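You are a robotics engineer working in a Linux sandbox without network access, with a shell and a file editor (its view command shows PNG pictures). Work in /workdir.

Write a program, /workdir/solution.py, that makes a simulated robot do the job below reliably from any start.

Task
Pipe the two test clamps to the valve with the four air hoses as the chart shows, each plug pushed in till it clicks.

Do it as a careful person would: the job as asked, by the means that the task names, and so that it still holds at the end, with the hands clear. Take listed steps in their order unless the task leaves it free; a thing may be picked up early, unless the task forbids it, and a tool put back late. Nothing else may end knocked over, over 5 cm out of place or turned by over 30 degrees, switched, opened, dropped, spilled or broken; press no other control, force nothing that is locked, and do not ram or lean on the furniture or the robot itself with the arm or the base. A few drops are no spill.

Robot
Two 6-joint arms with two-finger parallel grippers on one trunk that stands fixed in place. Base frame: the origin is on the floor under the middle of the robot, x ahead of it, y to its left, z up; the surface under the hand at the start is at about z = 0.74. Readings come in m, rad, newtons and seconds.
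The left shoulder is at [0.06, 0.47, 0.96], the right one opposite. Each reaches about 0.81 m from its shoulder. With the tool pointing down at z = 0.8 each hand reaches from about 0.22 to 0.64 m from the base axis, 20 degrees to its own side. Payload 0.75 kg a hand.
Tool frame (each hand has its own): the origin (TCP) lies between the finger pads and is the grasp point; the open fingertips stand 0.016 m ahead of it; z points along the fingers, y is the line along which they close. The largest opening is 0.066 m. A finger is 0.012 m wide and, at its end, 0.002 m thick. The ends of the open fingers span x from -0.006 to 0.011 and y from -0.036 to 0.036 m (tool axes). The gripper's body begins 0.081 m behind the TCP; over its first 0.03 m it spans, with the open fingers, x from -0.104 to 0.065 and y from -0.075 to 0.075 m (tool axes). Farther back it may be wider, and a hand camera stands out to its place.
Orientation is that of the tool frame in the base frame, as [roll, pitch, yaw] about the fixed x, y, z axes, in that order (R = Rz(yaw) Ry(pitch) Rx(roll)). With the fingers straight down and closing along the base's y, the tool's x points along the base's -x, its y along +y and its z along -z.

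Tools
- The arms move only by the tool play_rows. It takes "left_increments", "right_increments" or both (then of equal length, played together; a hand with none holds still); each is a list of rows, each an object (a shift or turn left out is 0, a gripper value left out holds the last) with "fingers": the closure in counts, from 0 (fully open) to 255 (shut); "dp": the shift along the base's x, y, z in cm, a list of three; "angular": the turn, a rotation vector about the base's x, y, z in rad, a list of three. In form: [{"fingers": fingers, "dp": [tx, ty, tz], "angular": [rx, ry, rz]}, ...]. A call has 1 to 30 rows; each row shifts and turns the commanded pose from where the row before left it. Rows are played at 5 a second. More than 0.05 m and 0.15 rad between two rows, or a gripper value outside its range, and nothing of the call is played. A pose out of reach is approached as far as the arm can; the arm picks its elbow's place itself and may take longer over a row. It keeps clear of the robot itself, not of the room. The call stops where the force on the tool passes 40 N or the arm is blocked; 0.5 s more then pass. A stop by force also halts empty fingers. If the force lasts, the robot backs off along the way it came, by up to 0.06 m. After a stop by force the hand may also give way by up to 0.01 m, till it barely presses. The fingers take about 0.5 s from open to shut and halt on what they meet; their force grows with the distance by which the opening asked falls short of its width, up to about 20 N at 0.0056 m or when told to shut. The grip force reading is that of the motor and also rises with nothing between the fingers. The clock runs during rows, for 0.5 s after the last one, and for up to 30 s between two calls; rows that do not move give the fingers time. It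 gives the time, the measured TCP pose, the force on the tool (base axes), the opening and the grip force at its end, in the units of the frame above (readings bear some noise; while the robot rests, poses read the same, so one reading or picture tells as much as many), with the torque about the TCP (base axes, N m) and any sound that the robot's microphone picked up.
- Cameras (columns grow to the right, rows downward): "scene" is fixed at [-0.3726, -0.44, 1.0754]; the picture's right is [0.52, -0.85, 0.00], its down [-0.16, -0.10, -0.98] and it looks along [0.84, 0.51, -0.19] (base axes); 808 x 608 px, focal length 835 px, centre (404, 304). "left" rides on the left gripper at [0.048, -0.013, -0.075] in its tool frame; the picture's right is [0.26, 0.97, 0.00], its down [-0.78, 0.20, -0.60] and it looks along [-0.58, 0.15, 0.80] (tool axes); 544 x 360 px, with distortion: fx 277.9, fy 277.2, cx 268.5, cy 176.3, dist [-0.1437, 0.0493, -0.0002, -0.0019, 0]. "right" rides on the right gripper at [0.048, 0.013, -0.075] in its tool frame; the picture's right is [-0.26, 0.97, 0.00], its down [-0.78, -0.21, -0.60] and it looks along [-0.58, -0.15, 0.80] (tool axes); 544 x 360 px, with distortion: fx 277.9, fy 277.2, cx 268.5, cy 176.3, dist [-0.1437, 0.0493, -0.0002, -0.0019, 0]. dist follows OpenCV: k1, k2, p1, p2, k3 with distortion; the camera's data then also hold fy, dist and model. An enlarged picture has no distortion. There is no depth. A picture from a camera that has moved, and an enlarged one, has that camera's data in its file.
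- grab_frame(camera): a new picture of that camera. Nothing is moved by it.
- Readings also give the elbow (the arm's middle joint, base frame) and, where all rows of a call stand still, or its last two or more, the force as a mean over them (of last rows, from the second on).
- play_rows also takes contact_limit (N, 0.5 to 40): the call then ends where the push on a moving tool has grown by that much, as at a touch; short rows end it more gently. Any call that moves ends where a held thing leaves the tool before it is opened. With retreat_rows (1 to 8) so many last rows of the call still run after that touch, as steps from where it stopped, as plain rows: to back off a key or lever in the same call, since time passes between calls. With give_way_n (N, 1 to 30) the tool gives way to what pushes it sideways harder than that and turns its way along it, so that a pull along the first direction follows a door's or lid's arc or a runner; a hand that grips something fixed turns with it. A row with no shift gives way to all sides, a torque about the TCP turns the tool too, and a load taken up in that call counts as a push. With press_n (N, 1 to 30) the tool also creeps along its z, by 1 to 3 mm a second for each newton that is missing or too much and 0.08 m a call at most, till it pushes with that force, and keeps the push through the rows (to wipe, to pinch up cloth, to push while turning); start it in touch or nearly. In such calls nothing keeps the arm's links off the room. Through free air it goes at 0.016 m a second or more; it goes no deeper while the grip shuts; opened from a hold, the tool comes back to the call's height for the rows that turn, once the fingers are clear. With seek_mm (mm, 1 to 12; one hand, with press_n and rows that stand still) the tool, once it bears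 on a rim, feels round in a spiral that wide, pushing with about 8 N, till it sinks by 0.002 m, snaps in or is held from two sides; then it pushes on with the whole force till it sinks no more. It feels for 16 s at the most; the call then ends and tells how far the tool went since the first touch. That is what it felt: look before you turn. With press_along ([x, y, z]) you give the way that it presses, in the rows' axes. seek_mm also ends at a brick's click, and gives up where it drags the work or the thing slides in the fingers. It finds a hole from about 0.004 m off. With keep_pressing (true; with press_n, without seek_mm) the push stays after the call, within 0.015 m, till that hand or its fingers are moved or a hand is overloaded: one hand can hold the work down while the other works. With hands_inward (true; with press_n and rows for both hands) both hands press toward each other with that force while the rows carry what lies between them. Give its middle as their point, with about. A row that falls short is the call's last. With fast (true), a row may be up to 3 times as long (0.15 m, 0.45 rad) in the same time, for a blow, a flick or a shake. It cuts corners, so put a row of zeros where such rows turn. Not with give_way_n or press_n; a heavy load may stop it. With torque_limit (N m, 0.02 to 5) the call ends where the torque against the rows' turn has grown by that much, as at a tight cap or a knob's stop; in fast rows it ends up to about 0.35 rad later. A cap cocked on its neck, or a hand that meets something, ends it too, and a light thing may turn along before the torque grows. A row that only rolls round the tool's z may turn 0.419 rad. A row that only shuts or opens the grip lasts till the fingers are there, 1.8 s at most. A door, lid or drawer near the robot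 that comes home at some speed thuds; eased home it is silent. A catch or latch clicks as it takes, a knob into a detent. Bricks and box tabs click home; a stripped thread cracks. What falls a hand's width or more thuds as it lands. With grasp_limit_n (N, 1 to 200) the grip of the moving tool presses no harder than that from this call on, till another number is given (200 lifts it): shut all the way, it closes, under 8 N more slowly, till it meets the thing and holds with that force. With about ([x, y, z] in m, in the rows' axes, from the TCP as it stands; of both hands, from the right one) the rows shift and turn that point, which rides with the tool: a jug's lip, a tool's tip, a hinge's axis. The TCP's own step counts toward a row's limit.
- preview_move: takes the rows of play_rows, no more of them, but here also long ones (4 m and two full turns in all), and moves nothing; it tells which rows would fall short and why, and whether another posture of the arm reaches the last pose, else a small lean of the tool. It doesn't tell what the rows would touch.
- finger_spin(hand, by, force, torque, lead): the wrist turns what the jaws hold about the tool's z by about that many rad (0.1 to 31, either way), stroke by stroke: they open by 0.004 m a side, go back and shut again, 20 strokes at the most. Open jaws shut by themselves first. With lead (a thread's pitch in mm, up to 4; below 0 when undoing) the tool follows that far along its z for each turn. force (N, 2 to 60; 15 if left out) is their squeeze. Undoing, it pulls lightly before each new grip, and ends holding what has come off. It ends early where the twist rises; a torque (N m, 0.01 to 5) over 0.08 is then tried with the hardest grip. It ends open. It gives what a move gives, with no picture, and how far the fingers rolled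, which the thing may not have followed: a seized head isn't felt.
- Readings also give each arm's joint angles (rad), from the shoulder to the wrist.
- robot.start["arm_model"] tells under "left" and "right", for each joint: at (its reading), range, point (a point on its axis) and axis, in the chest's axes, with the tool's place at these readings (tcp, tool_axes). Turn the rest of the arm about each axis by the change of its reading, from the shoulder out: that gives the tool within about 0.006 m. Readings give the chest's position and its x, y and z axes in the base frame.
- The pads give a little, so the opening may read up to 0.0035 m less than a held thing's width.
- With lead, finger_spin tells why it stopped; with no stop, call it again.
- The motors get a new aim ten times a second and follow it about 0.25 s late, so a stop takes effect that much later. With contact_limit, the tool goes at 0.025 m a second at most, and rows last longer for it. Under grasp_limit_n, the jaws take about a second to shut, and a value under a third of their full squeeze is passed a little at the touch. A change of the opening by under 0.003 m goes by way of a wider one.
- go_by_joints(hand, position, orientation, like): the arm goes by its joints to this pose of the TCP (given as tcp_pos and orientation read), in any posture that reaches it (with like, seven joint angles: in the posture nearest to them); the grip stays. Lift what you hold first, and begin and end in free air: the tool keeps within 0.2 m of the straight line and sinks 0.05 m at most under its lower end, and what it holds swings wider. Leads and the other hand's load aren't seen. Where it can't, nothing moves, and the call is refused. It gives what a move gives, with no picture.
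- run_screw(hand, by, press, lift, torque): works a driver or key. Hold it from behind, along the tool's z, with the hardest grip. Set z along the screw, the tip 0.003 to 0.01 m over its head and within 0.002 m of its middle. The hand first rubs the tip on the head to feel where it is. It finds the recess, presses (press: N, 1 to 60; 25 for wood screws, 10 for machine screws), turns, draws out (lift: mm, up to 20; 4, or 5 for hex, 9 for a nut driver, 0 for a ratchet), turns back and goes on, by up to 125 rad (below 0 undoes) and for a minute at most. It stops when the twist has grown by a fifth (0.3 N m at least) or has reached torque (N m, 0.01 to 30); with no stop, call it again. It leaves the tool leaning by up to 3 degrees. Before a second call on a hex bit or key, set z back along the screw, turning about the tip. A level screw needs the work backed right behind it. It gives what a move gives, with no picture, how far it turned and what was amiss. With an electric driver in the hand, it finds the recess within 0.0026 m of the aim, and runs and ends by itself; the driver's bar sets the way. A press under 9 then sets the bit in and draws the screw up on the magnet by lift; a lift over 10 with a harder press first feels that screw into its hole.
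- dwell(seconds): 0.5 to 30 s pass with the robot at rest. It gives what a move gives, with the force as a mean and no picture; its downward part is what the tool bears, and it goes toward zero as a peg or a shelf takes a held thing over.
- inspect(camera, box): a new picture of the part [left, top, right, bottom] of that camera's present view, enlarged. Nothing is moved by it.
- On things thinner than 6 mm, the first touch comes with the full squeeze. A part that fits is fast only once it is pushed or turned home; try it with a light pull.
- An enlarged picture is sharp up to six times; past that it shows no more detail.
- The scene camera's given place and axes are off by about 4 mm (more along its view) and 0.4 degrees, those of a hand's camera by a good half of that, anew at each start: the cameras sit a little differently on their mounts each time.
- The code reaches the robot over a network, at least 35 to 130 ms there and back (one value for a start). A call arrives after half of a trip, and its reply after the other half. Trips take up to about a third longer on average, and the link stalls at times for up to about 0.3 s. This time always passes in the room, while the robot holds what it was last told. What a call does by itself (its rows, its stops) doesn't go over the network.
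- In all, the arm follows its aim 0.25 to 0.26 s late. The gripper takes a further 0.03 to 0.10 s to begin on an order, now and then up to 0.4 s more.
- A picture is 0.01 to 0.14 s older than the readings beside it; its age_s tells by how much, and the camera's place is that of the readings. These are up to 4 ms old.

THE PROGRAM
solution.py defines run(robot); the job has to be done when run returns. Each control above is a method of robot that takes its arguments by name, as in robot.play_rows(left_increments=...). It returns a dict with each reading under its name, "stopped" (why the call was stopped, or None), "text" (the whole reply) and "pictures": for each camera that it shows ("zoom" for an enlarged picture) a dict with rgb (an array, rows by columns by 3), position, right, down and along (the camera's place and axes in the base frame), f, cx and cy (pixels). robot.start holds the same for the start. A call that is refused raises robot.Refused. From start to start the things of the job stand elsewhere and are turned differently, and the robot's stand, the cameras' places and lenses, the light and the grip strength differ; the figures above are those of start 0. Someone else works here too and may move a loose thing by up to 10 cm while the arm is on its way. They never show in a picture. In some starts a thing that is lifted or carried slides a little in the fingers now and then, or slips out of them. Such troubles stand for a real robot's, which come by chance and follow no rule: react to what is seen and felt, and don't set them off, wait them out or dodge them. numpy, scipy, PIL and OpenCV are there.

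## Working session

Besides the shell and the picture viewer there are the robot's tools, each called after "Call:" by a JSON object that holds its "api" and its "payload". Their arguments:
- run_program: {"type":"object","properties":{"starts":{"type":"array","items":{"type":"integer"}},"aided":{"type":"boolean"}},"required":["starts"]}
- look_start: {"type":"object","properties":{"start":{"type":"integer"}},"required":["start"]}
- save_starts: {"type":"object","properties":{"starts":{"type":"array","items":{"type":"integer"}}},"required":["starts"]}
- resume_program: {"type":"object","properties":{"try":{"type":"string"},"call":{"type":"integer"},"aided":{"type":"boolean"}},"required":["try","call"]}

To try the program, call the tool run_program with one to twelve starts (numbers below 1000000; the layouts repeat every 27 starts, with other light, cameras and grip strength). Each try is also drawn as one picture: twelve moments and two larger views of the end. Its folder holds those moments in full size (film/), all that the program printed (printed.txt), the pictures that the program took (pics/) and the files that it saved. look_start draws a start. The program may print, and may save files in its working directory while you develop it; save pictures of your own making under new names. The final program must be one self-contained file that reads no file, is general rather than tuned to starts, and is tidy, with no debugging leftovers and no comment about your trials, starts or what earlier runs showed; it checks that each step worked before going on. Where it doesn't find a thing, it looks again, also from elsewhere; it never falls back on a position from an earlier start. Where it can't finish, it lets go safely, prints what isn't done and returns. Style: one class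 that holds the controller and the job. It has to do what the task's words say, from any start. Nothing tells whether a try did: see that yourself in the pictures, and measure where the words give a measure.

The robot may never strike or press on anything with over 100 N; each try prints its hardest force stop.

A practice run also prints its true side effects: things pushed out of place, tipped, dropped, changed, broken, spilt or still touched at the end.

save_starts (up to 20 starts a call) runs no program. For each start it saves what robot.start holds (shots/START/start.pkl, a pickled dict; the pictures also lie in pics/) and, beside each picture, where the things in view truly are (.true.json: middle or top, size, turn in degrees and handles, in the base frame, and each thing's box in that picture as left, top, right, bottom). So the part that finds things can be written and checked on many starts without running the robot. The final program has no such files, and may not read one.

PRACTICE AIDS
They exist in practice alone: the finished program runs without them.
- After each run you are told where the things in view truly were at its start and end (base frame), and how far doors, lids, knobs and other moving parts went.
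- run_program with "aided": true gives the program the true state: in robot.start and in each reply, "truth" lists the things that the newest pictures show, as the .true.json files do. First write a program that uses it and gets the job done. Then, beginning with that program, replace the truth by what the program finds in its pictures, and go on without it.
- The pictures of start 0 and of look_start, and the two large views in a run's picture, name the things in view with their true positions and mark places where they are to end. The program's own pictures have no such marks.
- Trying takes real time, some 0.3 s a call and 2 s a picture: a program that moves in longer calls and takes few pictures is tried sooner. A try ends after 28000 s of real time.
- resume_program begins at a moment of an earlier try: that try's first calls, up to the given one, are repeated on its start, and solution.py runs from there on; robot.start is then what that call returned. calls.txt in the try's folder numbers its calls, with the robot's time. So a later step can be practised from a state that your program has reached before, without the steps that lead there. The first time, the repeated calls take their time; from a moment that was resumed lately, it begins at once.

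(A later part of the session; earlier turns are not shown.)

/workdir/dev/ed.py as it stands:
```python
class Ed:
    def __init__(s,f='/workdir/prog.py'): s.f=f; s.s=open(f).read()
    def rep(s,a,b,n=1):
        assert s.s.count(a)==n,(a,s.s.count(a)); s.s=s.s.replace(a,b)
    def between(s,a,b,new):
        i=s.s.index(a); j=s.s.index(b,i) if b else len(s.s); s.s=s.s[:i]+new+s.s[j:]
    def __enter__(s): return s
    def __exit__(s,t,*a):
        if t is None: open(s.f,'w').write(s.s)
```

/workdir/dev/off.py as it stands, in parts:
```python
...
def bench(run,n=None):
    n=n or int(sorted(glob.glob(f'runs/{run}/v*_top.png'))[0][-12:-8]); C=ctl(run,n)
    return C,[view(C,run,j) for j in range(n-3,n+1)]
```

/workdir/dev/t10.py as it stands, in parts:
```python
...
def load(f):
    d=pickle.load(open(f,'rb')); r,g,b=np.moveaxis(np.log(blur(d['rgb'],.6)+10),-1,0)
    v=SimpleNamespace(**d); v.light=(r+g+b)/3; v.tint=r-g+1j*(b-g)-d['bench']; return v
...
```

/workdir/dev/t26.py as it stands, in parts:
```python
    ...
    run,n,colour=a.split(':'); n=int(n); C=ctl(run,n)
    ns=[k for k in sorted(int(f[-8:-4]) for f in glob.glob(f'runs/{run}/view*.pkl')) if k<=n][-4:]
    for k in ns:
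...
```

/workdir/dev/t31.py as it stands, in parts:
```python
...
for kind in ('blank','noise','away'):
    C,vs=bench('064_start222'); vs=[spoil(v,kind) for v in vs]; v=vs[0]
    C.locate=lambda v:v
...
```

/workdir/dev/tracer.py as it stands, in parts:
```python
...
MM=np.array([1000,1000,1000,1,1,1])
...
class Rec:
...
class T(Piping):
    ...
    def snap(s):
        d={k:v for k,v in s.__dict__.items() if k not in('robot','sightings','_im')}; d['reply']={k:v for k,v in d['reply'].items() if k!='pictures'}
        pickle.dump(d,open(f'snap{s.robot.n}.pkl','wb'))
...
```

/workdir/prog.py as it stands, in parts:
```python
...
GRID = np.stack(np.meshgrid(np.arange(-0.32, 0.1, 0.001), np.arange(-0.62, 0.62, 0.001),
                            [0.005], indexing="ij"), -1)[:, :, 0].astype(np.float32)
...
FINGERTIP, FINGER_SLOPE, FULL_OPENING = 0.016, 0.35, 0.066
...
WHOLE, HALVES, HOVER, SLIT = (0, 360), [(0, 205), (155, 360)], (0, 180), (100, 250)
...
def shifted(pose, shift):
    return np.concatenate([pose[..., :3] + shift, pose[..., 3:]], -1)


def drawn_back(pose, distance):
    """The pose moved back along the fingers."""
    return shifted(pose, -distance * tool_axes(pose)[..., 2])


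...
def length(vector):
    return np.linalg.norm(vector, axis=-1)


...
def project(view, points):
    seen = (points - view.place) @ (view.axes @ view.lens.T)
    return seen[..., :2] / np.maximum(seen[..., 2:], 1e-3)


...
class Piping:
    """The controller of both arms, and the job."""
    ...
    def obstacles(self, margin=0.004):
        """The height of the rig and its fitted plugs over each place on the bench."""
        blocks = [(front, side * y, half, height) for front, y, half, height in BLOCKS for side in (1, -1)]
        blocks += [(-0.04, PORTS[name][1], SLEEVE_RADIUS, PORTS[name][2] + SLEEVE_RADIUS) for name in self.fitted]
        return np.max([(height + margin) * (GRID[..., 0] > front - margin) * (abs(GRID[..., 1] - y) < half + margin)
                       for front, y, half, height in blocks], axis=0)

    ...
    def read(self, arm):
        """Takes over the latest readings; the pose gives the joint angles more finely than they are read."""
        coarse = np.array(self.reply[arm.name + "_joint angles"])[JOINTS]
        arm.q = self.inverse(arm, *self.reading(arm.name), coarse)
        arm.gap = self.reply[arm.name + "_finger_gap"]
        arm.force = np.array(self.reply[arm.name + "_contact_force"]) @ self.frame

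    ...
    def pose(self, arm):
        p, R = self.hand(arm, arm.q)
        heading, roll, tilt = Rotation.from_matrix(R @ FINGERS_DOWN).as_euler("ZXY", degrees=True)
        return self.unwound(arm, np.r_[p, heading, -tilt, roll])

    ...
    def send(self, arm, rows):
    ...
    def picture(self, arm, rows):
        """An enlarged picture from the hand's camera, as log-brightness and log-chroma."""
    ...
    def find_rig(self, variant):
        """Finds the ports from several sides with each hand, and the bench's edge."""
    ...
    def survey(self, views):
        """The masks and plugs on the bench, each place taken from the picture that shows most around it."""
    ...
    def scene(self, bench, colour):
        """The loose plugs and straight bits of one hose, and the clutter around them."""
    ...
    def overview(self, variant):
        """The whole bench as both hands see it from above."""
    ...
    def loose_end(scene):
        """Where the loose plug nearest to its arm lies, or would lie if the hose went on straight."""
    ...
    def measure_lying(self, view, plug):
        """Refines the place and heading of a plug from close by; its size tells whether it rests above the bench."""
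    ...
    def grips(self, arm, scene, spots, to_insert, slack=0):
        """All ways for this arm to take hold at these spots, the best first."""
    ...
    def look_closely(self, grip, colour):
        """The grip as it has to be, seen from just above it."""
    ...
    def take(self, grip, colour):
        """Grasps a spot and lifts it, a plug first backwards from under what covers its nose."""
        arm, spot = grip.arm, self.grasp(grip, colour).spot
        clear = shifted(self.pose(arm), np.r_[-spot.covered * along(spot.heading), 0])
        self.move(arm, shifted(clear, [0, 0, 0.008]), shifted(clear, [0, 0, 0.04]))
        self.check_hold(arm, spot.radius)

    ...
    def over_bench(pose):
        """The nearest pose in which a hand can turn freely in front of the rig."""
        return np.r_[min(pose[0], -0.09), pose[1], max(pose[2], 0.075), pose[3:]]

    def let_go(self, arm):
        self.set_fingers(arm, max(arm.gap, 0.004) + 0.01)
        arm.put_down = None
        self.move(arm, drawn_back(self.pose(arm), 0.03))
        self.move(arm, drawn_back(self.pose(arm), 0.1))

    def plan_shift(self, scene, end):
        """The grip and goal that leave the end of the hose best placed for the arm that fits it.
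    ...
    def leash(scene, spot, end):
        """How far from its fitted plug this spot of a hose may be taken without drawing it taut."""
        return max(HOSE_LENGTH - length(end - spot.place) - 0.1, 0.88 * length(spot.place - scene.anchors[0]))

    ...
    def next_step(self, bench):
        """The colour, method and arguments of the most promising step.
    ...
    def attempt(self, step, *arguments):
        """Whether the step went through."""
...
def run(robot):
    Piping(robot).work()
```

```bash
cd /workdir && cp prog.py solution.py; ls runs | tail -5; python3 dev/sm.py 072
```

```text
071_start540012
072_start540005
072_start540012
072_start540017
072_start540022
072_start540005 38:~blue 74:A1 (14,1) 141:SILLSHUT (15,-2) 193:B1 (14,0) 258:SILLOPEN (14,0) 309:~red 343:A2 (14,-2) 411:BELTOPEN FAIL(2,-4) (15,-2) 479:B2 (14,-4) 546:BELTSHUT (15,-1) END fitted 8 t 752.9 real 1120
072_start540012 38:~red HANGS 86:~black PINNED 145:B2 (14,-2) 212:BELTSHUT (15,-1) 262:~green 297:B1 PINNED (13,-2) 383:SILLOPEN (15,-6) 431:A2 (15,-3) 500:BELTOPEN (15,-5) 550:A1 (16,1) 619:SILLSHUT (15,0) END fitted 8 t 860.9 real 1322
072_start540017 38:~red HANGS 88:~black 124:A2 (12,-3) 192:BELTOPEN (15,3) 249:B1 (15,-5) 314:SILLOPEN (14,4) 367:B2 (14,12) 439:BELTSHUT (14,3) 494:~blue ? 533:A1 (14,9) 602:SILLSHUT (16,-2) END fitted 8 t 837.4 real 1211
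072_start540022 38:~green PINNED 96:B2 (15,5) 163:BELTSHUT (15,0) 215:A2 FAIL(5,2) (14,-2) 298:BELTOPEN (14,-4) 348:B1 (16,-3) 417:SILLOPEN (14,-2) 469:A1 HANGS HANGS !blue plug has shifted in the fingers') 554:A1 (16,1) 623:SILLSHUT (14,2) END fitted 8 t 886.6 real 1417
```

Call:
{"api": "save_starts", "payload": {"starts": [540012]}}

```text
shots/540012: start.pkl, pics/000_scene.true.json, pics/000_right.true.json, pics/000_left.true.json
```

```bash
cd /workdir && cat runs/068_start540012/pics/131_zoom.json | head -40; cat > dev/replay.py <<'E'
"""offline replay of the pictures of an unaided run"""
import sys,pickle,json,glob,os
sys.path[:0]=['/workdir']
from prog import *
np.set_printoptions(precision=3,suppress=True,linewidth=200)
class Fake:
    Refused=KeyError
    def __init__(s,run):
        s.start=pickle.load(open(f'/workdir/shots/{run.split("start")[1]}/start.pkl','rb'))
        s.files=sorted(glob.glob(f'/workdir/runs/{run}/pics/*_zoom.png')); s.i=0
    def seek(s,n): s.i=[int(os.path.basename(f).split('_')[0]) for f in s.files].index(n)
    def inspect(s,camera,box):
        f=s.files[s.i]; s.i+=1; d=json.load(open(f[:-4]+'.json'))
        d={k:(np.array(v) if isinstance(v,list) else v) for k,v in d.items()}; d['rgb']=cv2.imread(f)[...,::-1]
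        return dict(text='',pictures=dict(zoom=d))
class R(Piping):
    def aim(s,arm,aims): arm.aim=arm.q=aims[-1]
    def move(s,arm,*g,**k): super().move(arm,*g,pace=0.035,learn=False)
    def set_fingers(s,arm,o): arm.gap=o
def make(run):
    F=Fake(run); C=R(F); C.find_rig(0); return F,C
E
python3 - <<'E'
import sys; sys.path[:0]=['/workdir/dev']
from replay import *
F,C=make('068_start540012'); print(C.origin,C.edge,F.files[F.i])
C.fitted={'B2'}; C.heights=C.obstacles(); F.seek(123)
B=C.overview(0); r=C.next_step(B); print(r[0],r[1].__name__); g=r[2]; print(g.pose,g.spot,g.cost)
arm=g.arm
C.move(arm,drawn_back(g.pose,0.05)); arm.gap=0.027
for n in (131,133,135,150,153,155):
    F.seek(n); v=C.picture(arm,HOVER); S=C.scene(C.survey([v]),'red'); print(n,[(p.place,p.heading,p.score) for p in S.plugs])
    for p in S.plugs:
        C.measure_lying(v,p); print('  ',p.place,p.heading,len(C.grips(arm,S,[p],True,0.004)))
    im=np.full(GRID.shape,150,np.uint8); im[v.seen]=255
    for k,c in {'red':(0,0,255),'brass':(0,200,255),'black':(0,0,0)}.items(): im[v.masks[k]]=c
    cv2.imwrite(f'/workdir/tmp/n{n}.png',im[::-1,::-1][:150,900:1100])
cv2.imwrite('/workdir/tmp/p1.png',cv2.resize(np.hstack([cv2.imread(f'/workdir/tmp/n{n}.png') for n in (131,133,135,150)]),None,fx=2,fy=2))
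E
```

```text
{"position": [0.4596, -0.2582, 0.8455], "right": [0.9048, 0.4109, 0.112], "down": [0.1187, -0.4957, 0.8604], "along": [0.4091, -0.7651, -0.4972], "f": 505.8, "cx": 263.1, "cy": 351.2, "age_s": 0.04}[0.432 0.058 0.74 ] -0.2545 /workdir/runs/068_start540012/pics/045_zoom.png
red plug_in
[  0.084  -0.391   0.017 -44.     25.      0.   ] namespace(colour='red', place=array([ 0.086, -0.393,  0.007]), heading=np.int64(-44), radius=0.0075, score=np.float64(2.111111111111111), covered=np.float64(0.0)) 0.0
131 []
133 []
135 []
150 []
153 []
155 []
```

```bash
cd /workdir && cat > tmp/back.py <<'E'
import sys,pickle,glob; sys.path[:0]=['/workdir']
from prog import *
G=np.stack(np.meshgrid(np.arange(-0.1,0.35,0.001),np.arange(-0.7,0.7,0.001),[0.005],indexing='ij'),-1)[:,:,0].astype(np.float32)
rows=[]
for run in ('072_start540012','072_start540017','064_start218','064_start219','064_start220','064_start222'):
    fs=sorted(glob.glob(f'runs/{run}/view*.pkl')); vs=[pickle.load(open(f,'rb')) for f in fs[:40]]
    vs=[v for v in vs if v['place'][2]>0.4 and v['lens'][0,0]>400][:4]
    im=np.zeros(G.shape,np.uint8)
    for v in vs:
        px=project(SimpleNamespace(**v),G).astype(np.float32); f=cv2.remap(v['rgb'][...,::-1].copy(),px,None,1); im=np.maximum(im,f)
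    for x in (200,250): im[x]=(0,255,0)
    cv2.putText(im,str(np.round(vs[0]['origin'],3)),(600,30),0,1,(255,255,255),2)
    rows.append(cv2.resize(im[::-1,::-1],None,fx=.55,fy=.55))
cv2.imwrite('tmp/p1.png',np.vstack([np.hstack(rows[i:i+2]) for i in (0,2,4)]))
E
python3 tmp/back.py
```

```text
(no output)
```

View /workdir/tmp/p1.png

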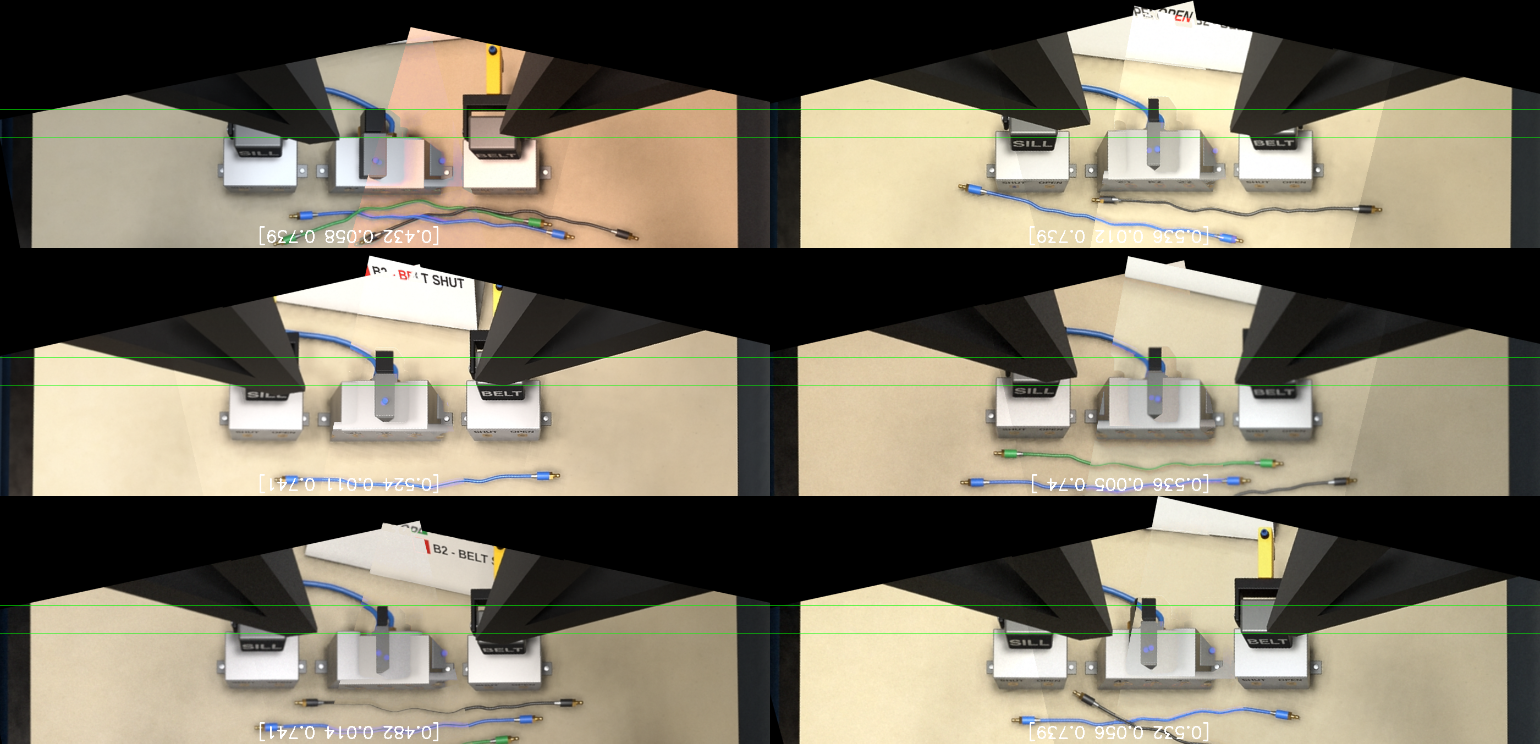

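```bash
cd /workdir/dev && python3 - <<'E'
from ed import Ed
with Ed() as e:
    e.rep("np.arange(-0.32, 0.1, 0.001)","np.arange(-0.32, 0.14, 0.001)")
    e.rep('''        if length(self.pose(arm)[:3] - pose[:3]) > 0.02:
            self.move(arm, pose, pace=0.035)
        if arm.gap < 0.06:
            self.set_fingers(arm, FULL_OPENING)
''','''        if arm.gap < 0.06:
            self.set_fingers(arm, FULL_OPENING)
        if length(self.pose(arm)[:3] - pose[:3]) > 0.02:
            self.move(arm, pose, pace=0.035)
''')
    e.rep('''    # ---- Finding the rig ----
''','''    def spread_fingers(self, arm, pose):
        """Opens the fingers as wide as they may be at this pose over the bench."""
        self.set_fingers(arm, 0.027 if pose[0] > -0.05 else 0.045)

    # ---- Finding the rig ----
''')
    e.rep('''        self.set_fingers(arm, 0.027 if grip.pose[0] > -0.05 else 0.045)
''','''        self.spread_fingers(arm, grip.pose)
''')
    e.rep('''    def let_go(self, arm):
        self.set_fingers(arm, max(arm.gap, 0.004) + 0.01)
        arm.put_down = None
        self.move(arm, drawn_back(self.pose(arm), 0.03))
''','''    def let_go(self, arm):
        """Eases the fingers open, and spreads them once they are clear, so that no hose stays caught."""
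        self.set_fingers(arm, max(arm.gap, 0.004) + 0.01)
        arm.put_down = None
        self.move(arm, drawn_back(self.pose(arm), 0.03))
        self.spread_fingers(arm, self.pose(arm))
''')
E
cd /workdir && python3 - <<'E'
import sys; sys.path[:0]=['/workdir/dev']
from replay import *
F,C=make('068_start540012')
C.fitted={'B2'}; C.heights=C.obstacles(); F.seek(123)
B=C.overview(0); r=C.next_step(B); print(r[0],r[1].__name__); g=r[2]; print(g.pose,g.spot,g.cost)
arm=g.arm
C.move(arm,drawn_back(g.pose,0.05)); arm.gap=0.027
for n in (131,133,135,150,153,155):
    F.seek(n); s=C.look_closely(g,'red'); print(n,s and (s.pose,s.cost))
pickle.dump((C.origin,C.frame,C.edge,[(a.offset,a.eye,a.bench) for a in C.arms]),open('tmp/cal.pkl','wb'))
E
sed -n 183,193p runs/068_start540012/calls.txt
cat > solution.py <<'E'
import sys,pickle; sys.path[:0]=['/workdir']
from prog import *
def run(robot):
    start=robot.start
    robot.start=pickle.load(open('/workdir/shots/540012/start.pkl','rb'))
    C=Piping(robot); C.origin,C.frame,C.edge,arms=pickle.load(open('/workdir/tmp/cal.pkl','rb'))
    C.reply=start
    for a,(o,e,b) in zip(C.arms,arms):
        a.offset,a.eye,a.bench=o,e,b; C.read(a); a.aim=a.q
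    arm=C.arms[1]; n=[0]; send=C.send
    def logged(a,rows):
        send(a,rows); print(len(rows),np.round(C.pose(a),3),round(a.gap,4),a.force.round(1))
        for cam in ('right','scene'): cv2.imwrite(f'f{n[0]}_{cam}.png',robot.grab_frame(camera=cam)['pictures'][cam]['rgb'][...,::-1])
        n[0]+=1
    C.send=logged
    print(np.round(C.pose(arm),3),arm.gap)
    C.attempt(C.let_go,arm); C.attempt(C.park,arm)
E
```

```text
red plug_in
[  0.083  -0.391   0.017 -48.     25.      0.   ] namespace(colour='red', place=array([ 0.084, -0.393,  0.007]), heading=np.int64(-48), radius=0.0075, score=np.float64(1.7833333333333332), covered=np.float64(0.0)) 0.0
131 (array([  0.09 ,  -0.394,   0.017, -43.225,  25.   ,   0.   ]), np.float64(0.0))
133 (array([  0.089,  -0.393,   0.017, -43.144,  25.   ,   0.   ]), np.float64(0.0))
135 (array([  0.089,  -0.392,   0.017, -43.149,  25.   ,   0.   ]), np.float64(0.0))
150 (array([  0.089,  -0.393,   0.017, -43.273,  25.   ,   0.   ]), np.float64(0.0))
153 (array([  0.089,  -0.393,   0.017, -43.196,  25.   ,   0.   ]), np.float64(0.0))
155 (array([  0.089,  -0.393,   0.017, -43.244,  25.   ,   0.   ]), np.float64(0.0))
183 258.7 s play_rows
184 259.7 s play_rows
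185 260.9 s play_rows
186 266.5 s play_rows
187 269.1 s play_rows
188 270.4 s play_rows
189 271.4 s play_rows
190 273.0 s play_rows
191 276.8 s play_rows
192 277.8 s play_rows
193 278.8 s play_rows
```

Call:
{"api": "resume_program", "payload": {"try": "068_start540012", "call": 187}}

```text
start 540012: the program ran to its end; ended at 285 s after 21 calls; force stops 0; side effects: none; picture: runs/074_start540012/film.png
truly, at the start (base frame, m): blue air hose middle [0.386, -0.027, 0.745]; blue hose plug middle [0.391, 0.211, 0.747], turned 4.0 degrees; blue hose plug middle [0.359, -0.264, 0.747], turned 168.0 degrees; black air hose middle [0.39, -0.146, 0.746]; black hose plug middle [0.353, 0.084, 0.748], turned 25.0 degrees; black hose plug middle [0.359, -0.379, 0.748], turned 163.0 degrees; green air hose middle [0.397, 0.012, 0.747]; green hose plug middle [0.347, 0.24, 0.747], turned -160.0 degrees; green hose plug middle [0.381, -0.222, 0.748], turned -10.0 degrees
truly, at the end (base frame, m): blue air hose middle [0.386, -0.027, 0.745]; blue hose plug middle [0.392, 0.211, 0.748], turned 4.0 degrees; blue hose plug middle [0.362, -0.264, 0.748], turned 170.0 degrees; black air hose middle [0.395, -0.146, 0.746]; black hose plug middle [0.355, 0.085, 0.748], turned 24.0 degrees; black hose plug middle [0.377, -0.382, 0.748], turned 166.0 degrees; green air hose middle [0.396, 0.012, 0.747]; green hose plug middle [0.346, 0.24, 0.748], turned -160.0 degrees; green hose plug middle [0.38, -0.222, 0.748], turned -10.0 degrees; red air hose middle [0.223, -0.06, 0.724]; red hose plug middle [0.128, -0.09, 0.543], turned 108.0 degrees; red hose plug middle [0.421, -0.015, 0.78], turned -89.0 degrees
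[-1.4000e-01 -2.1200e-01  2.8000e-02  9.0410e+01 -1.9606e+01  6.9800e-01] 0.0037
1 [-1.4100e-01 -2.1300e-01  2.6000e-02  9.0418e+01 -1.9601e+01  7.0500e-01] 0.0138 [0.7 1.7 0.2]
2 [-1.4500e-01 -2.0800e-01  4.4000e-02  9.0692e+01 -2.0690e+01  9.7400e-01] 0.0138 [-0.5 -2.1 -3.1]
1 [-1.4500e-01 -2.0600e-01  4.5000e-02  9.0541e+01 -2.0400e+01  1.0650e+00] 0.0448 [-0.8 -0.4 -2.7]
4 [ -0.144  -0.173   0.134  90.453 -20.86    1.153] 0.0448 [ 0.2 -0.1 -2.1]
1 [ -0.145  -0.172   0.135  90.636 -20.861   1.258] 0.0658 [ 0.7 -0.4 -3.4]
30 [ -0.105  -0.283   0.415 -50.465 -31.729   3.387] 0.0658 [3.8 2.1 2.5]
8 [ -0.095  -0.308   0.493 -88.717 -34.899   4.926] 0.0658 [ 0.2 -0.  -3.2]
```

```bash
cd /workdir && cp src/prog_065.py solution.py; ls runs | tail -2
```

```text
072_start540022
074_start540012
```

```bash
cd /workdir && python3 - <<'E'
import cv2,numpy as np
d='runs/074_start540012/'
a=[cv2.resize(cv2.imread(d+f'f{n}_right.png'),(408,270)) for n in (0,2,3,5)]
b=[cv2.resize(cv2.imread(d+f'f{n}_scene.png')[200:,200:],(408,270)) for n in (0,2,3,5)]
c=[cv2.resize(cv2.imread(f'runs/068_start540012/pics/{n}_zoom.png'),(408,270)) for n in (165,172,198,204)]
cv2.imwrite('tmp/p1.png',np.vstack([np.hstack(a),np.hstack(b),np.hstack(c)]))
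E
```

```text
(no output)
```

View /workdir/tmp/p1.png

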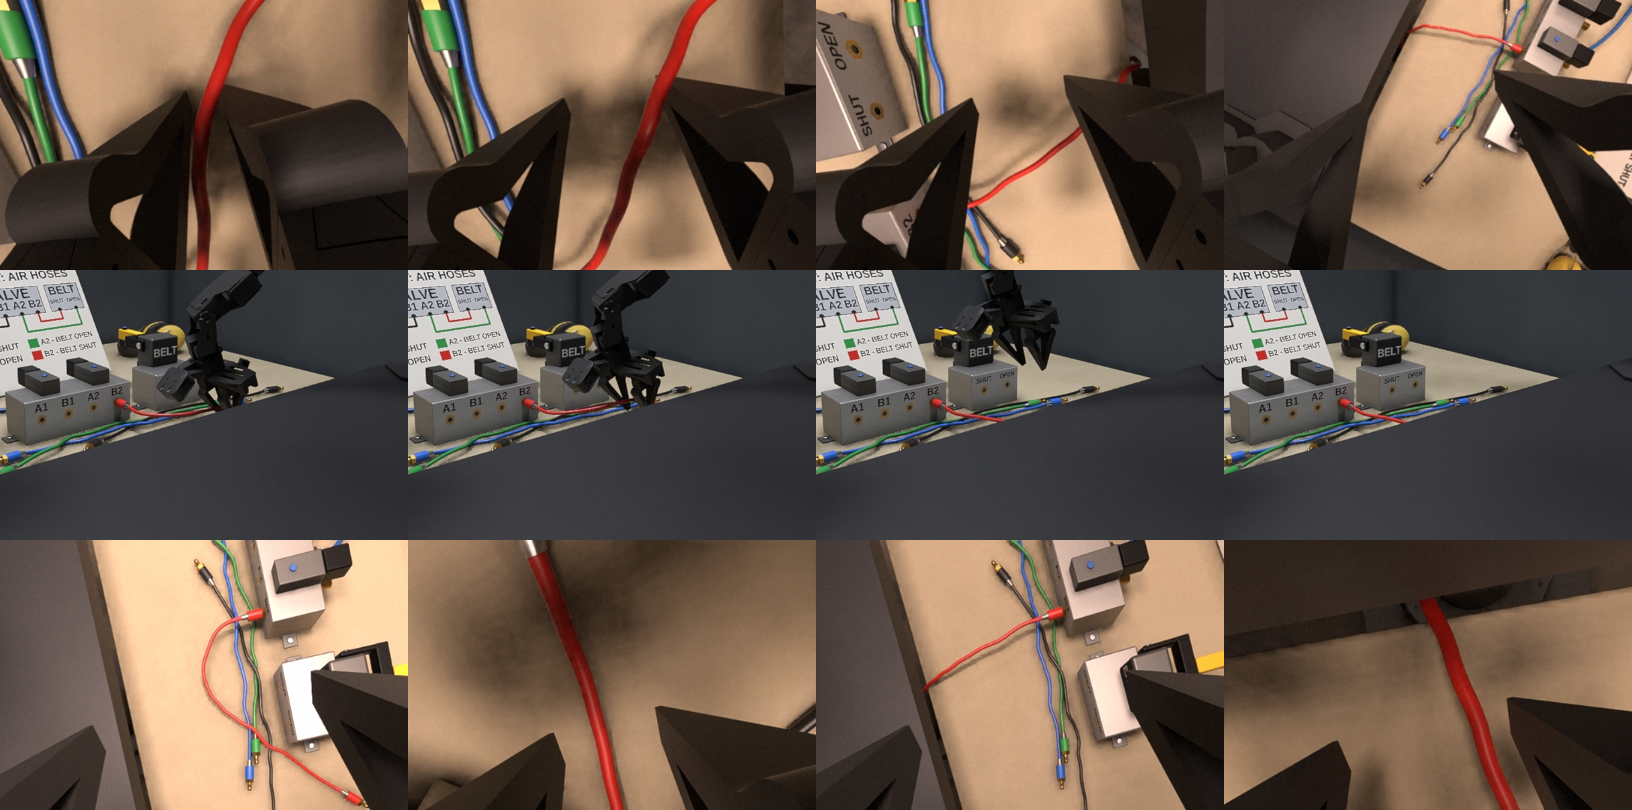

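```bash
cd /workdir && python3 - <<'E'
import sys; sys.path[:0]=['/workdir/dev']
from replay import *
F,C=make('068_start540012')
C.fitted={'B2'}; C.heights=C.obstacles()
for n in (163,196):
    F.seek(n)
    B=C.overview(2 if n==163 else 3); S=C.scene(B,'red'); end=C.loose_end(S); print(n,'end',end,[(p.place,p.heading) for p in S.plugs],len(S.bits))
    C.tried_spots=[np.array([0.085,-0.393,0.007])]*2
    g,goal,back=C.plan_shift(S,end); print(g.arm.name,g.spot,g.pose,g.cost,'goal',goal,back,'leash',C.leash(S,g.spot,end))
E
sed -n 199,250p runs/068_start540012/calls.txt | awk '{printf "%s:%s:%s  ",$1,$2,$4}'
```

```text
163 end [ 0.163 -0.481  0.003] [] 32
right namespace(place=array([ 0.041, -0.355,  0.003], dtype=float32), heading=np.float64(133.95325656543702), radius=0.0033, covered=0) [  0.04   -0.354   0.016 133.953   0.      0.   ] 1.0 goal [-0.12 -0.29  0.02 90.    0.    0.  ] True leash 0.25755938584820925
196 end [-0.495 -0.126  0.003] [] 10
right namespace(place=array([-0.234, -0.118,  0.003], dtype=float32), heading=np.float64(-173.96030423938498), radius=0.0033, covered=0) [ -0.227  -0.118   0.017   6.04  -20.      0.   ] 1.5 goal [ -0.14   -0.21    0.021  90.    -20.      0.   ] True leash 0.18179333847391432
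199:286.8:play_rows  200:287.8:play_rows  201:289.2:play_rows  202:290.2:play_rows  203:291.2:play_rows  204:292.8:play_rows  205:294.2:play_rows  206:295.7:play_rows  207:297.7:play_rows  208:298.8:play_rows  209:300.7:play_rows  210:301.7:play_rows  211:303.1:play_rows  212:304.1:play_rows  213:306.9:play_rows  214:307.9:play_rows  215:308.0:inspect  216:308.1:inspect  217:308.2:inspect  218:308.3:inspect  219:313.9:play_rows  220:314.9:play_rows  221:316.3:play_rows  222:316.4:inspect  223:317.6:play_rows  224:318.6:play_rows  225:319.3:play_rows  226:320.3:play_rows  227:321.1:play_rows  228:321.9:play_rows  229:322.8:play_rows  230:323.6:play_rows  231:324.4:play_rows  232:325.2:play_rows  233:326.0:play_rows  234:326.9:play_rows  235:333.5:play_rows  236:334.5:play_rows  237:335.5:play_rows  238:336.7:play_rows  239:336.8:inspect  240:338.6:play_rows  241:339.4:play_rows  242:340.2:play_rows  243:341.0:play_rows  244:341.8:play_rows  245:342.6:play_rows  246:343.4:play_rows  247:344.2:play_rows  248:345.0:play_rows  249:345.7:play_rows  250:346.5:play_rows  
```

View /workdir/runs/068_start540012/film.png

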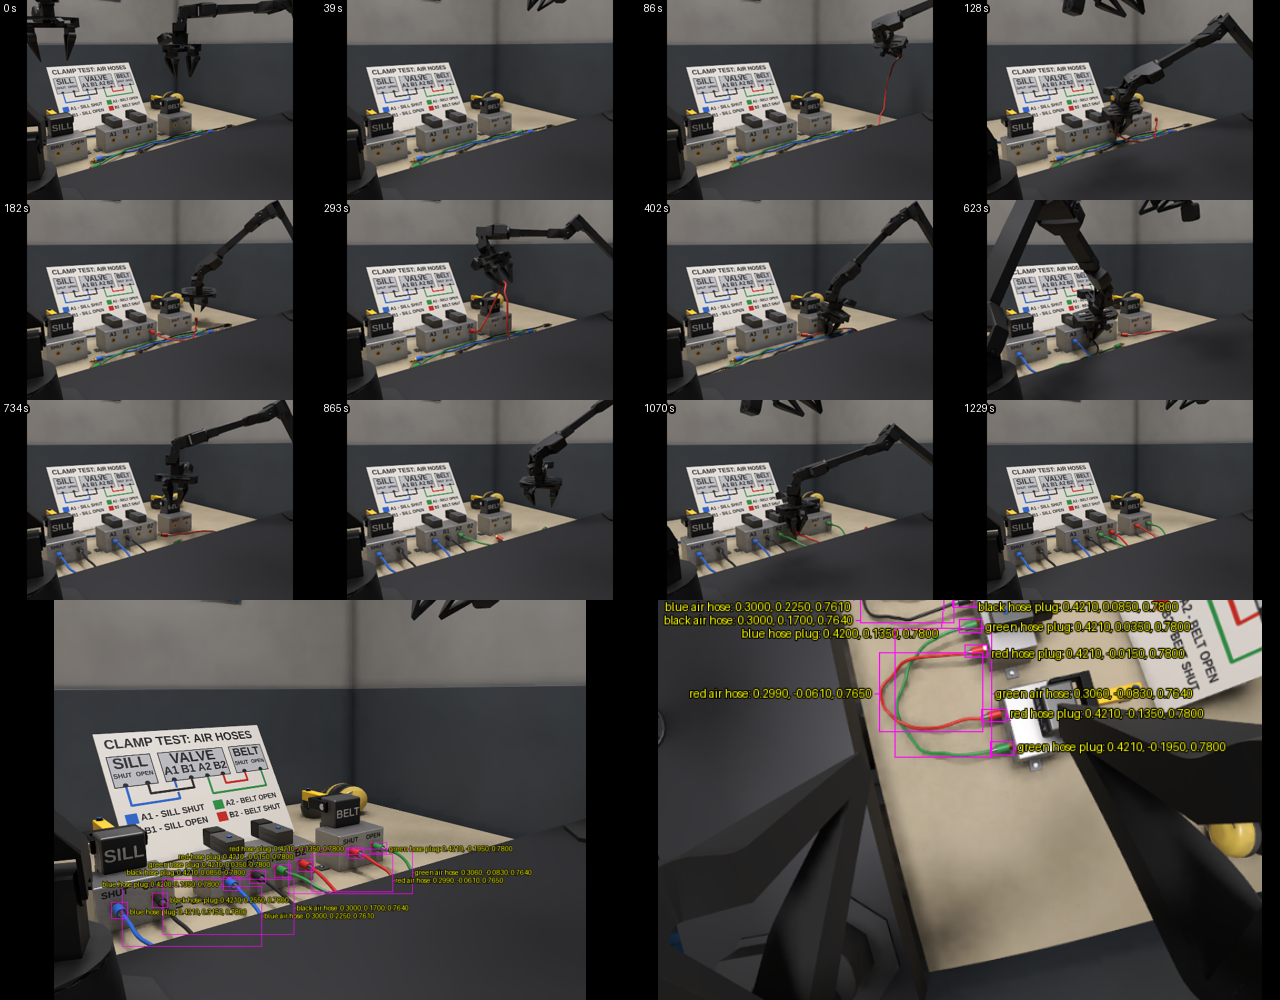

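```bash
cd /workdir && ls runs | cut -c1-3 | uniq -c | tr '\n' ' '; echo; python3 - <<'E'
import glob,re
for f in sorted(glob.glob('runs/*/out.txt')):
    L=open(f).read().splitlines(); fitted=0; ev=[]; org=None
    for l in L:
        m=re.search(r'ROUND t \d+ fitted (\d+)',l)
        if m: fitted=int(m.group(1))
        m=re.search(r'\] rig \[ *([\d.]+)',l)
        if m: org=m.group(1)
        m=re.search(r'\]   end \[ *(-?[\d.]+) +(-?[\d.]+)',l)
        if m and float(m.group(1))<-270 : ev.append((l.split(']')[0][1:],fitted,m.group(1),m.group(2)))
    if ev: print(f[5:-8],org,ev,L[-1][:60])
E
grep -l "left the tool" runs/*/out.txt runs/*/printed.txt | tr '\n' ' '
```

```text
      1 002       1 004       3 005       1 006       1 007       1 008       1 009       1 010       6 011       1 012       1 013       1 014       4 015       2 016       6 017       1 018       1 019       3 020       2 021       2 022       1 023       1 024       6 025       1 026       1 027       1 028       1 029       3 030       1 031       1 032       1 033       2 034       6 035       1 036       1 037       1 038       1 039       1 040       1 041       1 042       1 043       1 044       1 045       1 046       1 047       6 048       1 049       6 050       6 051       6 052       1 053       6 054       1 055       1 056       1 057       1 058       1 059      12 060      12 061      12 062      12 063      12 064      12 066      12 067      12 068       1 069       1 070       1 071       4 072       1 074 
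025_start1 534.4 [('490', 5, '-464.5', '-67.2'), ('523', 5, '-462.4', '-78.2'), ('607', 5, '-449.1', '-69.1'), ('637', 5, '-450.7', '-89.6'), ('666', 5, '-452.8', '-108.5'), ('696', 5, '-439.', '-50.4'), ('723', 5, '-453.1', '-88.3'), ('841', 5, '-460.9', '-46.9'), ('872', 5, '-463.5', '-82.9'), ('903', 5, '-458.8', '-44.3'), ('933', 5, '-462.2', '-75.1'), ('964', 5, '-463.1', '-98.8'), ('994', 5, '-459.7', '-67.1'), ('1022', 5, '-462.4', '-89.6'), ('1053', 5, '-461.6', '-107.9'), ('1083', 5, '-458.8', '-77.8'), ('1112', 5, '-458.', '-29.8'), ('1142', 5, '-456.2', '-26.4'), ('1173', 5, '-453.8', '-15.1')] [1199] END fitted 5 t 1471.4 real 2816
025_start3 531.3 [('330', 5, '-460.1', '15.'), ('362', 5, '-460.3', '78.6'), ('384', 5, '-462.6', '53.5'), ('406', 5, '-461.9', '65.'), ('426', 5, '-460.5', '75.7'), ('456', 5, '-461.5', '121.5')] [725] END fitted 8 t 863.1 real 1473
025_start5 440.7 [('475', 2, '-451.6', '-151.2'), ('490', 2, '-464.7', '-80.1'), ('507', 2, '-464.3', '-73.9'), ('533', 2, '-451.4', '-143.9'), ('557', 2, '-464.4', '-75.2'), ('583', 2, '-464.', '-75.7'), ('609', 2, '-450.2', '-143.9'), ('767', 2, '-449.2', '-156.3'), ('790', 2, '-464.2', '-73.8'), ('816', 2, '-463.3', '-66.2'), ('841', 2, '-441.5', '-177.5'), ('864', 2, '-463.2', '-114.4'), ('885', 2, '-438.1', '-190.8'), ('909', 2, '-461.1', '-135.3'), ('930', 2, '-412.2', '-234.9'), ('954', 2, '-458.2', '-153.4')] [975] END fitted 2 t 1284.4 real 3333
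035_start9 529.6 [('581', 7, '-459.9', '-43.3'), ('609', 7, '-395.3', '136.2')] [689] END fitted 8 t 842.2 real 1260
043_start9 None [('581', 7, '-488.9', '65.6')] [650] END fitted 7 t 798.6 real 201
044_start9 None [('581', 7, '-488.', '68.4'), ('615', 7, '-473.3', '-117.3')] [645] END fitted 7 t 788.9 real 153
045_start9 None [('581', 7, '-488.9', '65.6')] [643] END fitted 7 t 789.9 real 149
050_start17 534.4 [('519', 6, '-581.8', '265.9')] 
051_start24 530.4 [('640', 7, '-482.', '15.'), ('667', 7, '-481.2', '-44.9')] [752] END fitted 8 t 972.0 real 1457
060_start78 530. [('618', 7, '-483.3', '58.9')] [701] END fitted 8 t 934.7 real 1434
060_start80 490.4 [('613', 7, '-451.8', '105.7'), ('638', 7, '-470.6', '78.3'), ('664', 7, '-464.1', '87.3')] [745] END fitted 8 t 912.2 real 1448
061_start105 526.3 [('567', 7, '-499.6', '-73.2'), ('597', 7, '-497.9', '-73.4'), ('625', 7, '-493.4', '-44.5'), ('653', 7, '-498.6', '-69.8'), ('681', 7, '-498.2', '-67.8')] [766] END fitted 8 t 991.6 real 1786
061_start107 489.8 [('215', 1, '-493.8', '-21.1'), ('240', 1, '-478.1', '-172.7'), ('265', 1, '-495.3', '-26.6')] 
063_start238 434.3 [('581', 7, '-475.1', '205.4')] [665] END fitted 8 t 854.8 real 1481
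runs/017_start3/out.txt runs/025_start1/out.txt runs/030_start4/out.txt runs/062_start153/out.txt runs/063_start216/out.txt runs/063_start234/out.txt runs/017_start3/printed.txt runs/025_start1/printed.txt runs/030_start4/printed.txt runs/062_start153/printed.txt runs/063_start216/printed.txt runs/063_start234/printed.txt runs/068_start540005/printed.txt runs/068_start540017/printed.txt 
```

```bash
cd /workdir && grep -n inspect runs/068_start540012/calls.txt | awk -F'[: ]' '{printf "%s ",$1}'; echo; cat > dev/hang.py <<'E'
"""resume from a hanging hose, tracing the plug"""
import sys,pickle; sys.path[:0]=['/workdir','/workdir/dev']
import tracer,prog
from tracer import *
def restore(robot):
    start=robot.start
    robot.start=pickle.load(open('/workdir/shots/540012/start.pkl','rb'))
    tracer.OUT=open('out.txt','w'); tracer.RB=Rec(robot,0)
    C=T(tracer.RB); C.origin,C.frame,C.edge,arms=pickle.load(open('/workdir/tmp/cal.pkl','rb'))
    C.reply=start
    for a,(o,e,b) in zip(C.arms,arms):
        a.offset,a.eye,a.bench=o,e,b; C.read(a); a.aim=a.q
    C.fitted={'B2'}; C.heights=C.obstacles()
    return C
def watch(C,colour):
    """log the loose plug after each move made with something in hand"""
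    move=C.move
    def stepwise(arm,*goals,**k):
        if arm.put_down is None: return move(arm,*goals,**k)
        for g in goals:
            move(arm,g,**k); peek(arm)
    def peek(arm):
        seen=set()
        for cam in (arm.other.name,'scene'):
            r=C.robot.grab_frame(camera=cam); cv2.imwrite(f'w{C.robot.n:04d}.jpg',r['pictures'][cam]['rgb'][...,::-1])
            seen|={tuple(np.round(((np.array(t['centre'])-C.origin)@C.frame)*200).astype(int)*5) for t in r.get('truth') or [] if t['name']==colour+' hose plug'}
        print(np.round(C.pose(arm)*MM).astype(int),arm.force.round(),[tuple(map(int,p)) for p in seen if abs(p[0]+15)>6 or p[2]<30])
    C.move=stepwise
    return peek
E
cat > solution.py <<'E'
import sys; sys.path[:0]=['/workdir','/workdir/dev']
from hang import *
def run(robot):
    C=restore(robot); watch(C,'red')
    C.attempt(C.do_step,0); C.overview(0)
E
```

```text
3 6 8 10 12 14 16 20 23 25 27 29 31 33 35 36 37 38 42 61 63 65 70 73 100 101 102 103 107 109 111 118 119 120 121 125 127 129 136 137 138 139 144 166 167 168 169 173 215 216 217 218 222 239 261 263 265 273 274 275 276 280 295 320 322 324 329 332 358 359 360 361 365 382 385 407 408 409 410 414 434 436 438 443 446 470 471 472 473 477 494 497 520 521 522 523 527 544 546 548 555 556 557 558 562 583 585 587 595 597 599 604 606 630 631 632 633 637 653 656 680 681 682 683 687 689 709 711 713 721 723 725 733 735 737 745 747 749 754 757 771 772 773 774 778 798 800 802 806 810 834 835 836 837 841 858 861 884 885 886 887 
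```

Call:
{"api": "resume_program", "payload": {"try": "068_start540012", "call": 165, "aided": true}}

```text
start 540012: the program crashed; ended at 240 s after 0 calls; force stops 0; side effects: none; picture: runs/075_start540012/film.png
truly, at the start (base frame, m): blue air hose middle [0.386, -0.027, 0.745]; blue hose plug middle [0.391, 0.211, 0.747], turned 4.0 degrees; blue hose plug middle [0.359, -0.264, 0.747], turned 168.0 degrees; black air hose middle [0.39, -0.146, 0.746]; black hose plug middle [0.353, 0.084, 0.748], turned 25.0 degrees; black hose plug middle [0.359, -0.379, 0.748], turned 163.0 degrees; green air hose middle [0.397, 0.012, 0.747]; green hose plug middle [0.347, 0.24, 0.747], turned -160.0 degrees; green hose plug middle [0.381, -0.222, 0.748], turned -10.0 degrees
truly, at the end (base frame, m): blue air hose middle [0.386, -0.027, 0.745]; blue hose plug middle [0.392, 0.211, 0.748], turned 4.0 degrees; blue hose plug middle [0.362, -0.264, 0.748], turned 170.0 degrees; black air hose middle [0.395, -0.146, 0.746]; black hose plug middle [0.355, 0.085, 0.748], turned 24.0 degrees; black hose plug middle [0.377, -0.382, 0.748], turned 166.0 degrees; green air hose middle [0.396, 0.012, 0.747]; green hose plug middle [0.346, 0.24, 0.748], turned -160.0 degrees; green hose plug middle [0.38, -0.222, 0.748], turned -10.0 degrees; red air hose middle [0.217, -0.049, 0.716]; red hose plug middle [0.421, -0.015, 0.78], turned -89.0 degrees
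Traceback (most recent call last):
  File "solution.py", line 5, in run
    C.attempt(C.do_step,0); C.overview(0)
    ~~~~~~~~~^^^^^^^^^^^^^
  File "/workdir/dev/tracer.py", line 107, in attempt
    return super().attempt(logged,*a)
           ~~~~~~~~~~~~~~~^^^^^^^^^^^
  File "/workdir/prog.py", line 1274, in attempt
    step(*arguments)
    ~~~~^^^^^^^^^^^^
  File "/workdir/dev/tracer.py", line 105, in logged
    try: step(*a)
         ~~~~^^^^
  File "/workdir/prog.py", line 1264, in do_step
    bench = self.overview(variant)
  File "/workdir/dev/tracer.py", line 59, in overview
    s.snap(); P('ROUND t',round(s.reply['time']),'fitted',len(s.fitted)); return super().overview(*a)
    ~~~~~~^^
  File "/workdir/dev/tracer.py", line 141, in snap
    pickle.dump(d,open(f'snap{s.robot.n}.pkl','wb'))
    ~~~~~~~~~~~^^^^^^^^^^^^^^^^^^^^^^^^^^^^^^^^^^^^^
AttributeError: Can't get local object 'watch.<locals>.stepwise'
```

```bash
cd /workdir; d=$(ls -d runs/07*_start540012 | tail -1); echo $d; cut -c1-220 $d/out.txt | head -40; ls $d | head -50
```

```text
runs/075_start540012
calls.txt
film
film.png
out.txt
printed.txt
snap0.pkl
solution.py
```

```bash
cd /workdir && sed -i "s/if k not in('robot','sightings','_im')}/if k not in('robot','sightings','_im','move')}/" dev/tracer.py && grep -c "'move'" dev/tracer.py
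```

```text
1
```

Call:
{"api": "resume_program", "payload": {"try": "068_start540012", "call": 165, "aided": true}}

```text
start 540012: the program ran to its end; ended at 288 s after 50 calls; force stops 0; side effects: none; picture: runs/076_start540012/film.png
truly, at the start (base frame, m): blue air hose middle [0.386, -0.027, 0.745]; blue hose plug middle [0.391, 0.211, 0.747], turned 4.0 degrees; blue hose plug middle [0.359, -0.264, 0.747], turned 168.0 degrees; black air hose middle [0.39, -0.146, 0.746]; black hose plug middle [0.353, 0.084, 0.748], turned 25.0 degrees; black hose plug middle [0.359, -0.379, 0.748], turned 163.0 degrees; green air hose middle [0.397, 0.012, 0.747]; green hose plug middle [0.347, 0.24, 0.747], turned -160.0 degrees; green hose plug middle [0.381, -0.222, 0.748], turned -10.0 degrees
truly, at the end (base frame, m): blue air hose middle [0.386, -0.027, 0.745]; blue hose plug middle [0.392, 0.211, 0.748], turned 4.0 degrees; blue hose plug middle [0.362, -0.264, 0.748], turned 170.0 degrees; black air hose middle [0.395, -0.146, 0.746]; black hose plug middle [0.355, 0.085, 0.748], turned 24.0 degrees; black hose plug middle [0.377, -0.382, 0.748], turned 166.0 degrees; green air hose middle [0.396, 0.012, 0.747]; green hose plug middle [0.346, 0.24, 0.748], turned -160.0 degrees; green hose plug middle [0.38, -0.222, 0.748], turned -10.0 degrees; red air hose middle [0.224, -0.069, 0.727]; red hose plug middle [0.42, -0.016, 0.78], turned -89.0 degrees
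[-215 -106   24   15  -20    1] [ 3.  6. -4.] [(-300, -110, -210)]
[-214 -105   56   15  -20    0] [-0. -1. -4.] [(-305, -115, -175)]
[-145  -96  177   13  -19    0] [-5. -8. -6.] [(-270, -105, -45)]
[ -82 -176  177   89  -23    1] [ 8. 13. -8.] [(-245, -260, 15)]
[-139 -209   37   91  -20    0] [2. 2. 2.] [(-315, -325, -70)]
```

```bash
cd /workdir; d=$(ls -d runs/07*_start540012 | tail -1); echo $d; cut -c1-220 $d/out.txt | head -40; ls $d | tr '\n' ' '
```

```text
runs/076_start540012
[0] ROUND t 240 fitted 1
[6]   scene black 4 [(array([ -58., -433.]), -104, 2.4), (array([-82.,  26.]), 112, 2.4)] 44 | true [(-55, -440, 8, -104), (-77, 27, 8, 114)]
[6]   scene red 4 [] 9 | true [(-11, -73, 40, 1), (-318, -118, -206, -179), (-318, -123, -206, -178)]
[6]   scene blue 4 [(array([-42., 144.]), 92, 2.5), (array([ -74., -316.]), -100, 2.39)] 50 | true [(-70, -322, 8, -100), (-39, 153, 8, 94)]
[6]   scene green 4 [(array([-87., 172.]), 108, 2.5), (array([ -55., -273.]), -100, 2.5)] 56 | true [(-85, 182, 8, -70), (-52, -280, 8, 80)]
[6]   under black {'blue'}
[6]   under blue {'green', 'red'}
[6]   under green {'black'}
[6] ATTEMPT shift ['red']
[6]   end [-494.5 -105.     3.3]
[6]   tow plan right r 0.0033 [-226.  -120.5   17.1    4.1  -20.     0. ] open 16 cost 1.5 -> [-140.  -210.    21.1   90.   -20.     0. ] 0.3
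[6]  take right 0.0033 [-226.  -120.5   17.1    4.1  -20.     0. ] cost 1.5
[10]   scene red 1 [] 10 | true [(-11, -73, 40, 1)]
[10]   close [-213.8 -104.7   17.1   19.6  -20.     0. ] open 16 cost 1.5
[12]   scene red 1 [] 12 | true [(-11, -73, 40, 1), (-318, -120, -206, -179)]
[12]   close [-216.  -107.6   17.1   14.9  -20.     0. ] open 16 cost 1.5
[23]   down in 10 [(30.8, -3.3), (25.7, -2.5), (16.9, 2.1), (10.6, 1.6), (6.5, 1.8), (3.9, 1.2), (3.3, 2.1), (0.7, 6.3), (0.5, 16.4), (0.7, -3.4)]
[24]   taken err [ 0.4  1.7  1.1 -0.   0.2  0.4] gap 2.6 grip 31.1
[39]   let go right [-138.6 -209.2   36.9   90.7  -20.    -0.1] gap 2.6
[43] ROUND t 278 fitted 1
calls.txt film film.png out.txt pics printed.txt snap0.pkl snap43.pkl solution.py v0006_top.png v0010_near.jpg v0012_near.jpg v0050_top.png view0003.pkl view0004.pkl view0005.pkl view0006.pkl view0010.pkl view0012.pkl view0047.pkl view0048.pkl view0049.pkl view0050.pkl w0026.jpg w0027.jpg w0029.jpg w0030.jpg w0032.jpg w0033.jpg w0035.jpg w0036.jpg w0038.jpg w0039.jpg 
```

```bash
cd /workdir && cat > solution.py <<'E'
import sys; sys.path[:0]=['/workdir','/workdir/dev']
from hang import *
def run(robot):
    C=restore(robot); peek=watch(C,'red')
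    B=C.overview(0); scene=C.scene(B,'red'); scene.covers=[]; end=C.loose_end(scene)
    planned,goal,backwards=C.plan_shift(scene,end); arm=planned.arm; side=scene.arm.side
    C.take(planned,'red'); anchor=scene.anchors[0]
    leash=0.92*length(arm.put_down[:3]-anchor); print('leash',leash,goal)
    start=C.over_bench(shifted(arm.put_down,[0,0,0.16])); start[0]=-0.14
    def on(angle,x=-0.015,head=goal[3]):
        r=np.sqrt(leash**2-x**2)
        return np.r_[anchor+[x,side*r*np.sin(np.radians(angle)),r*np.cos(np.radians(angle))],head,goal[4],0]
    first=on(0,-0.11,(goal[3]+arm.put_down[3])/2)
    C.move(arm,first,on(5),on(30,-0.03),on(55,-0.04),on(80,-0.05),goal,pace=0.018)
    C.let_go(arm); peek(arm); C.overview(0)
E
```

```text
(no output)
```

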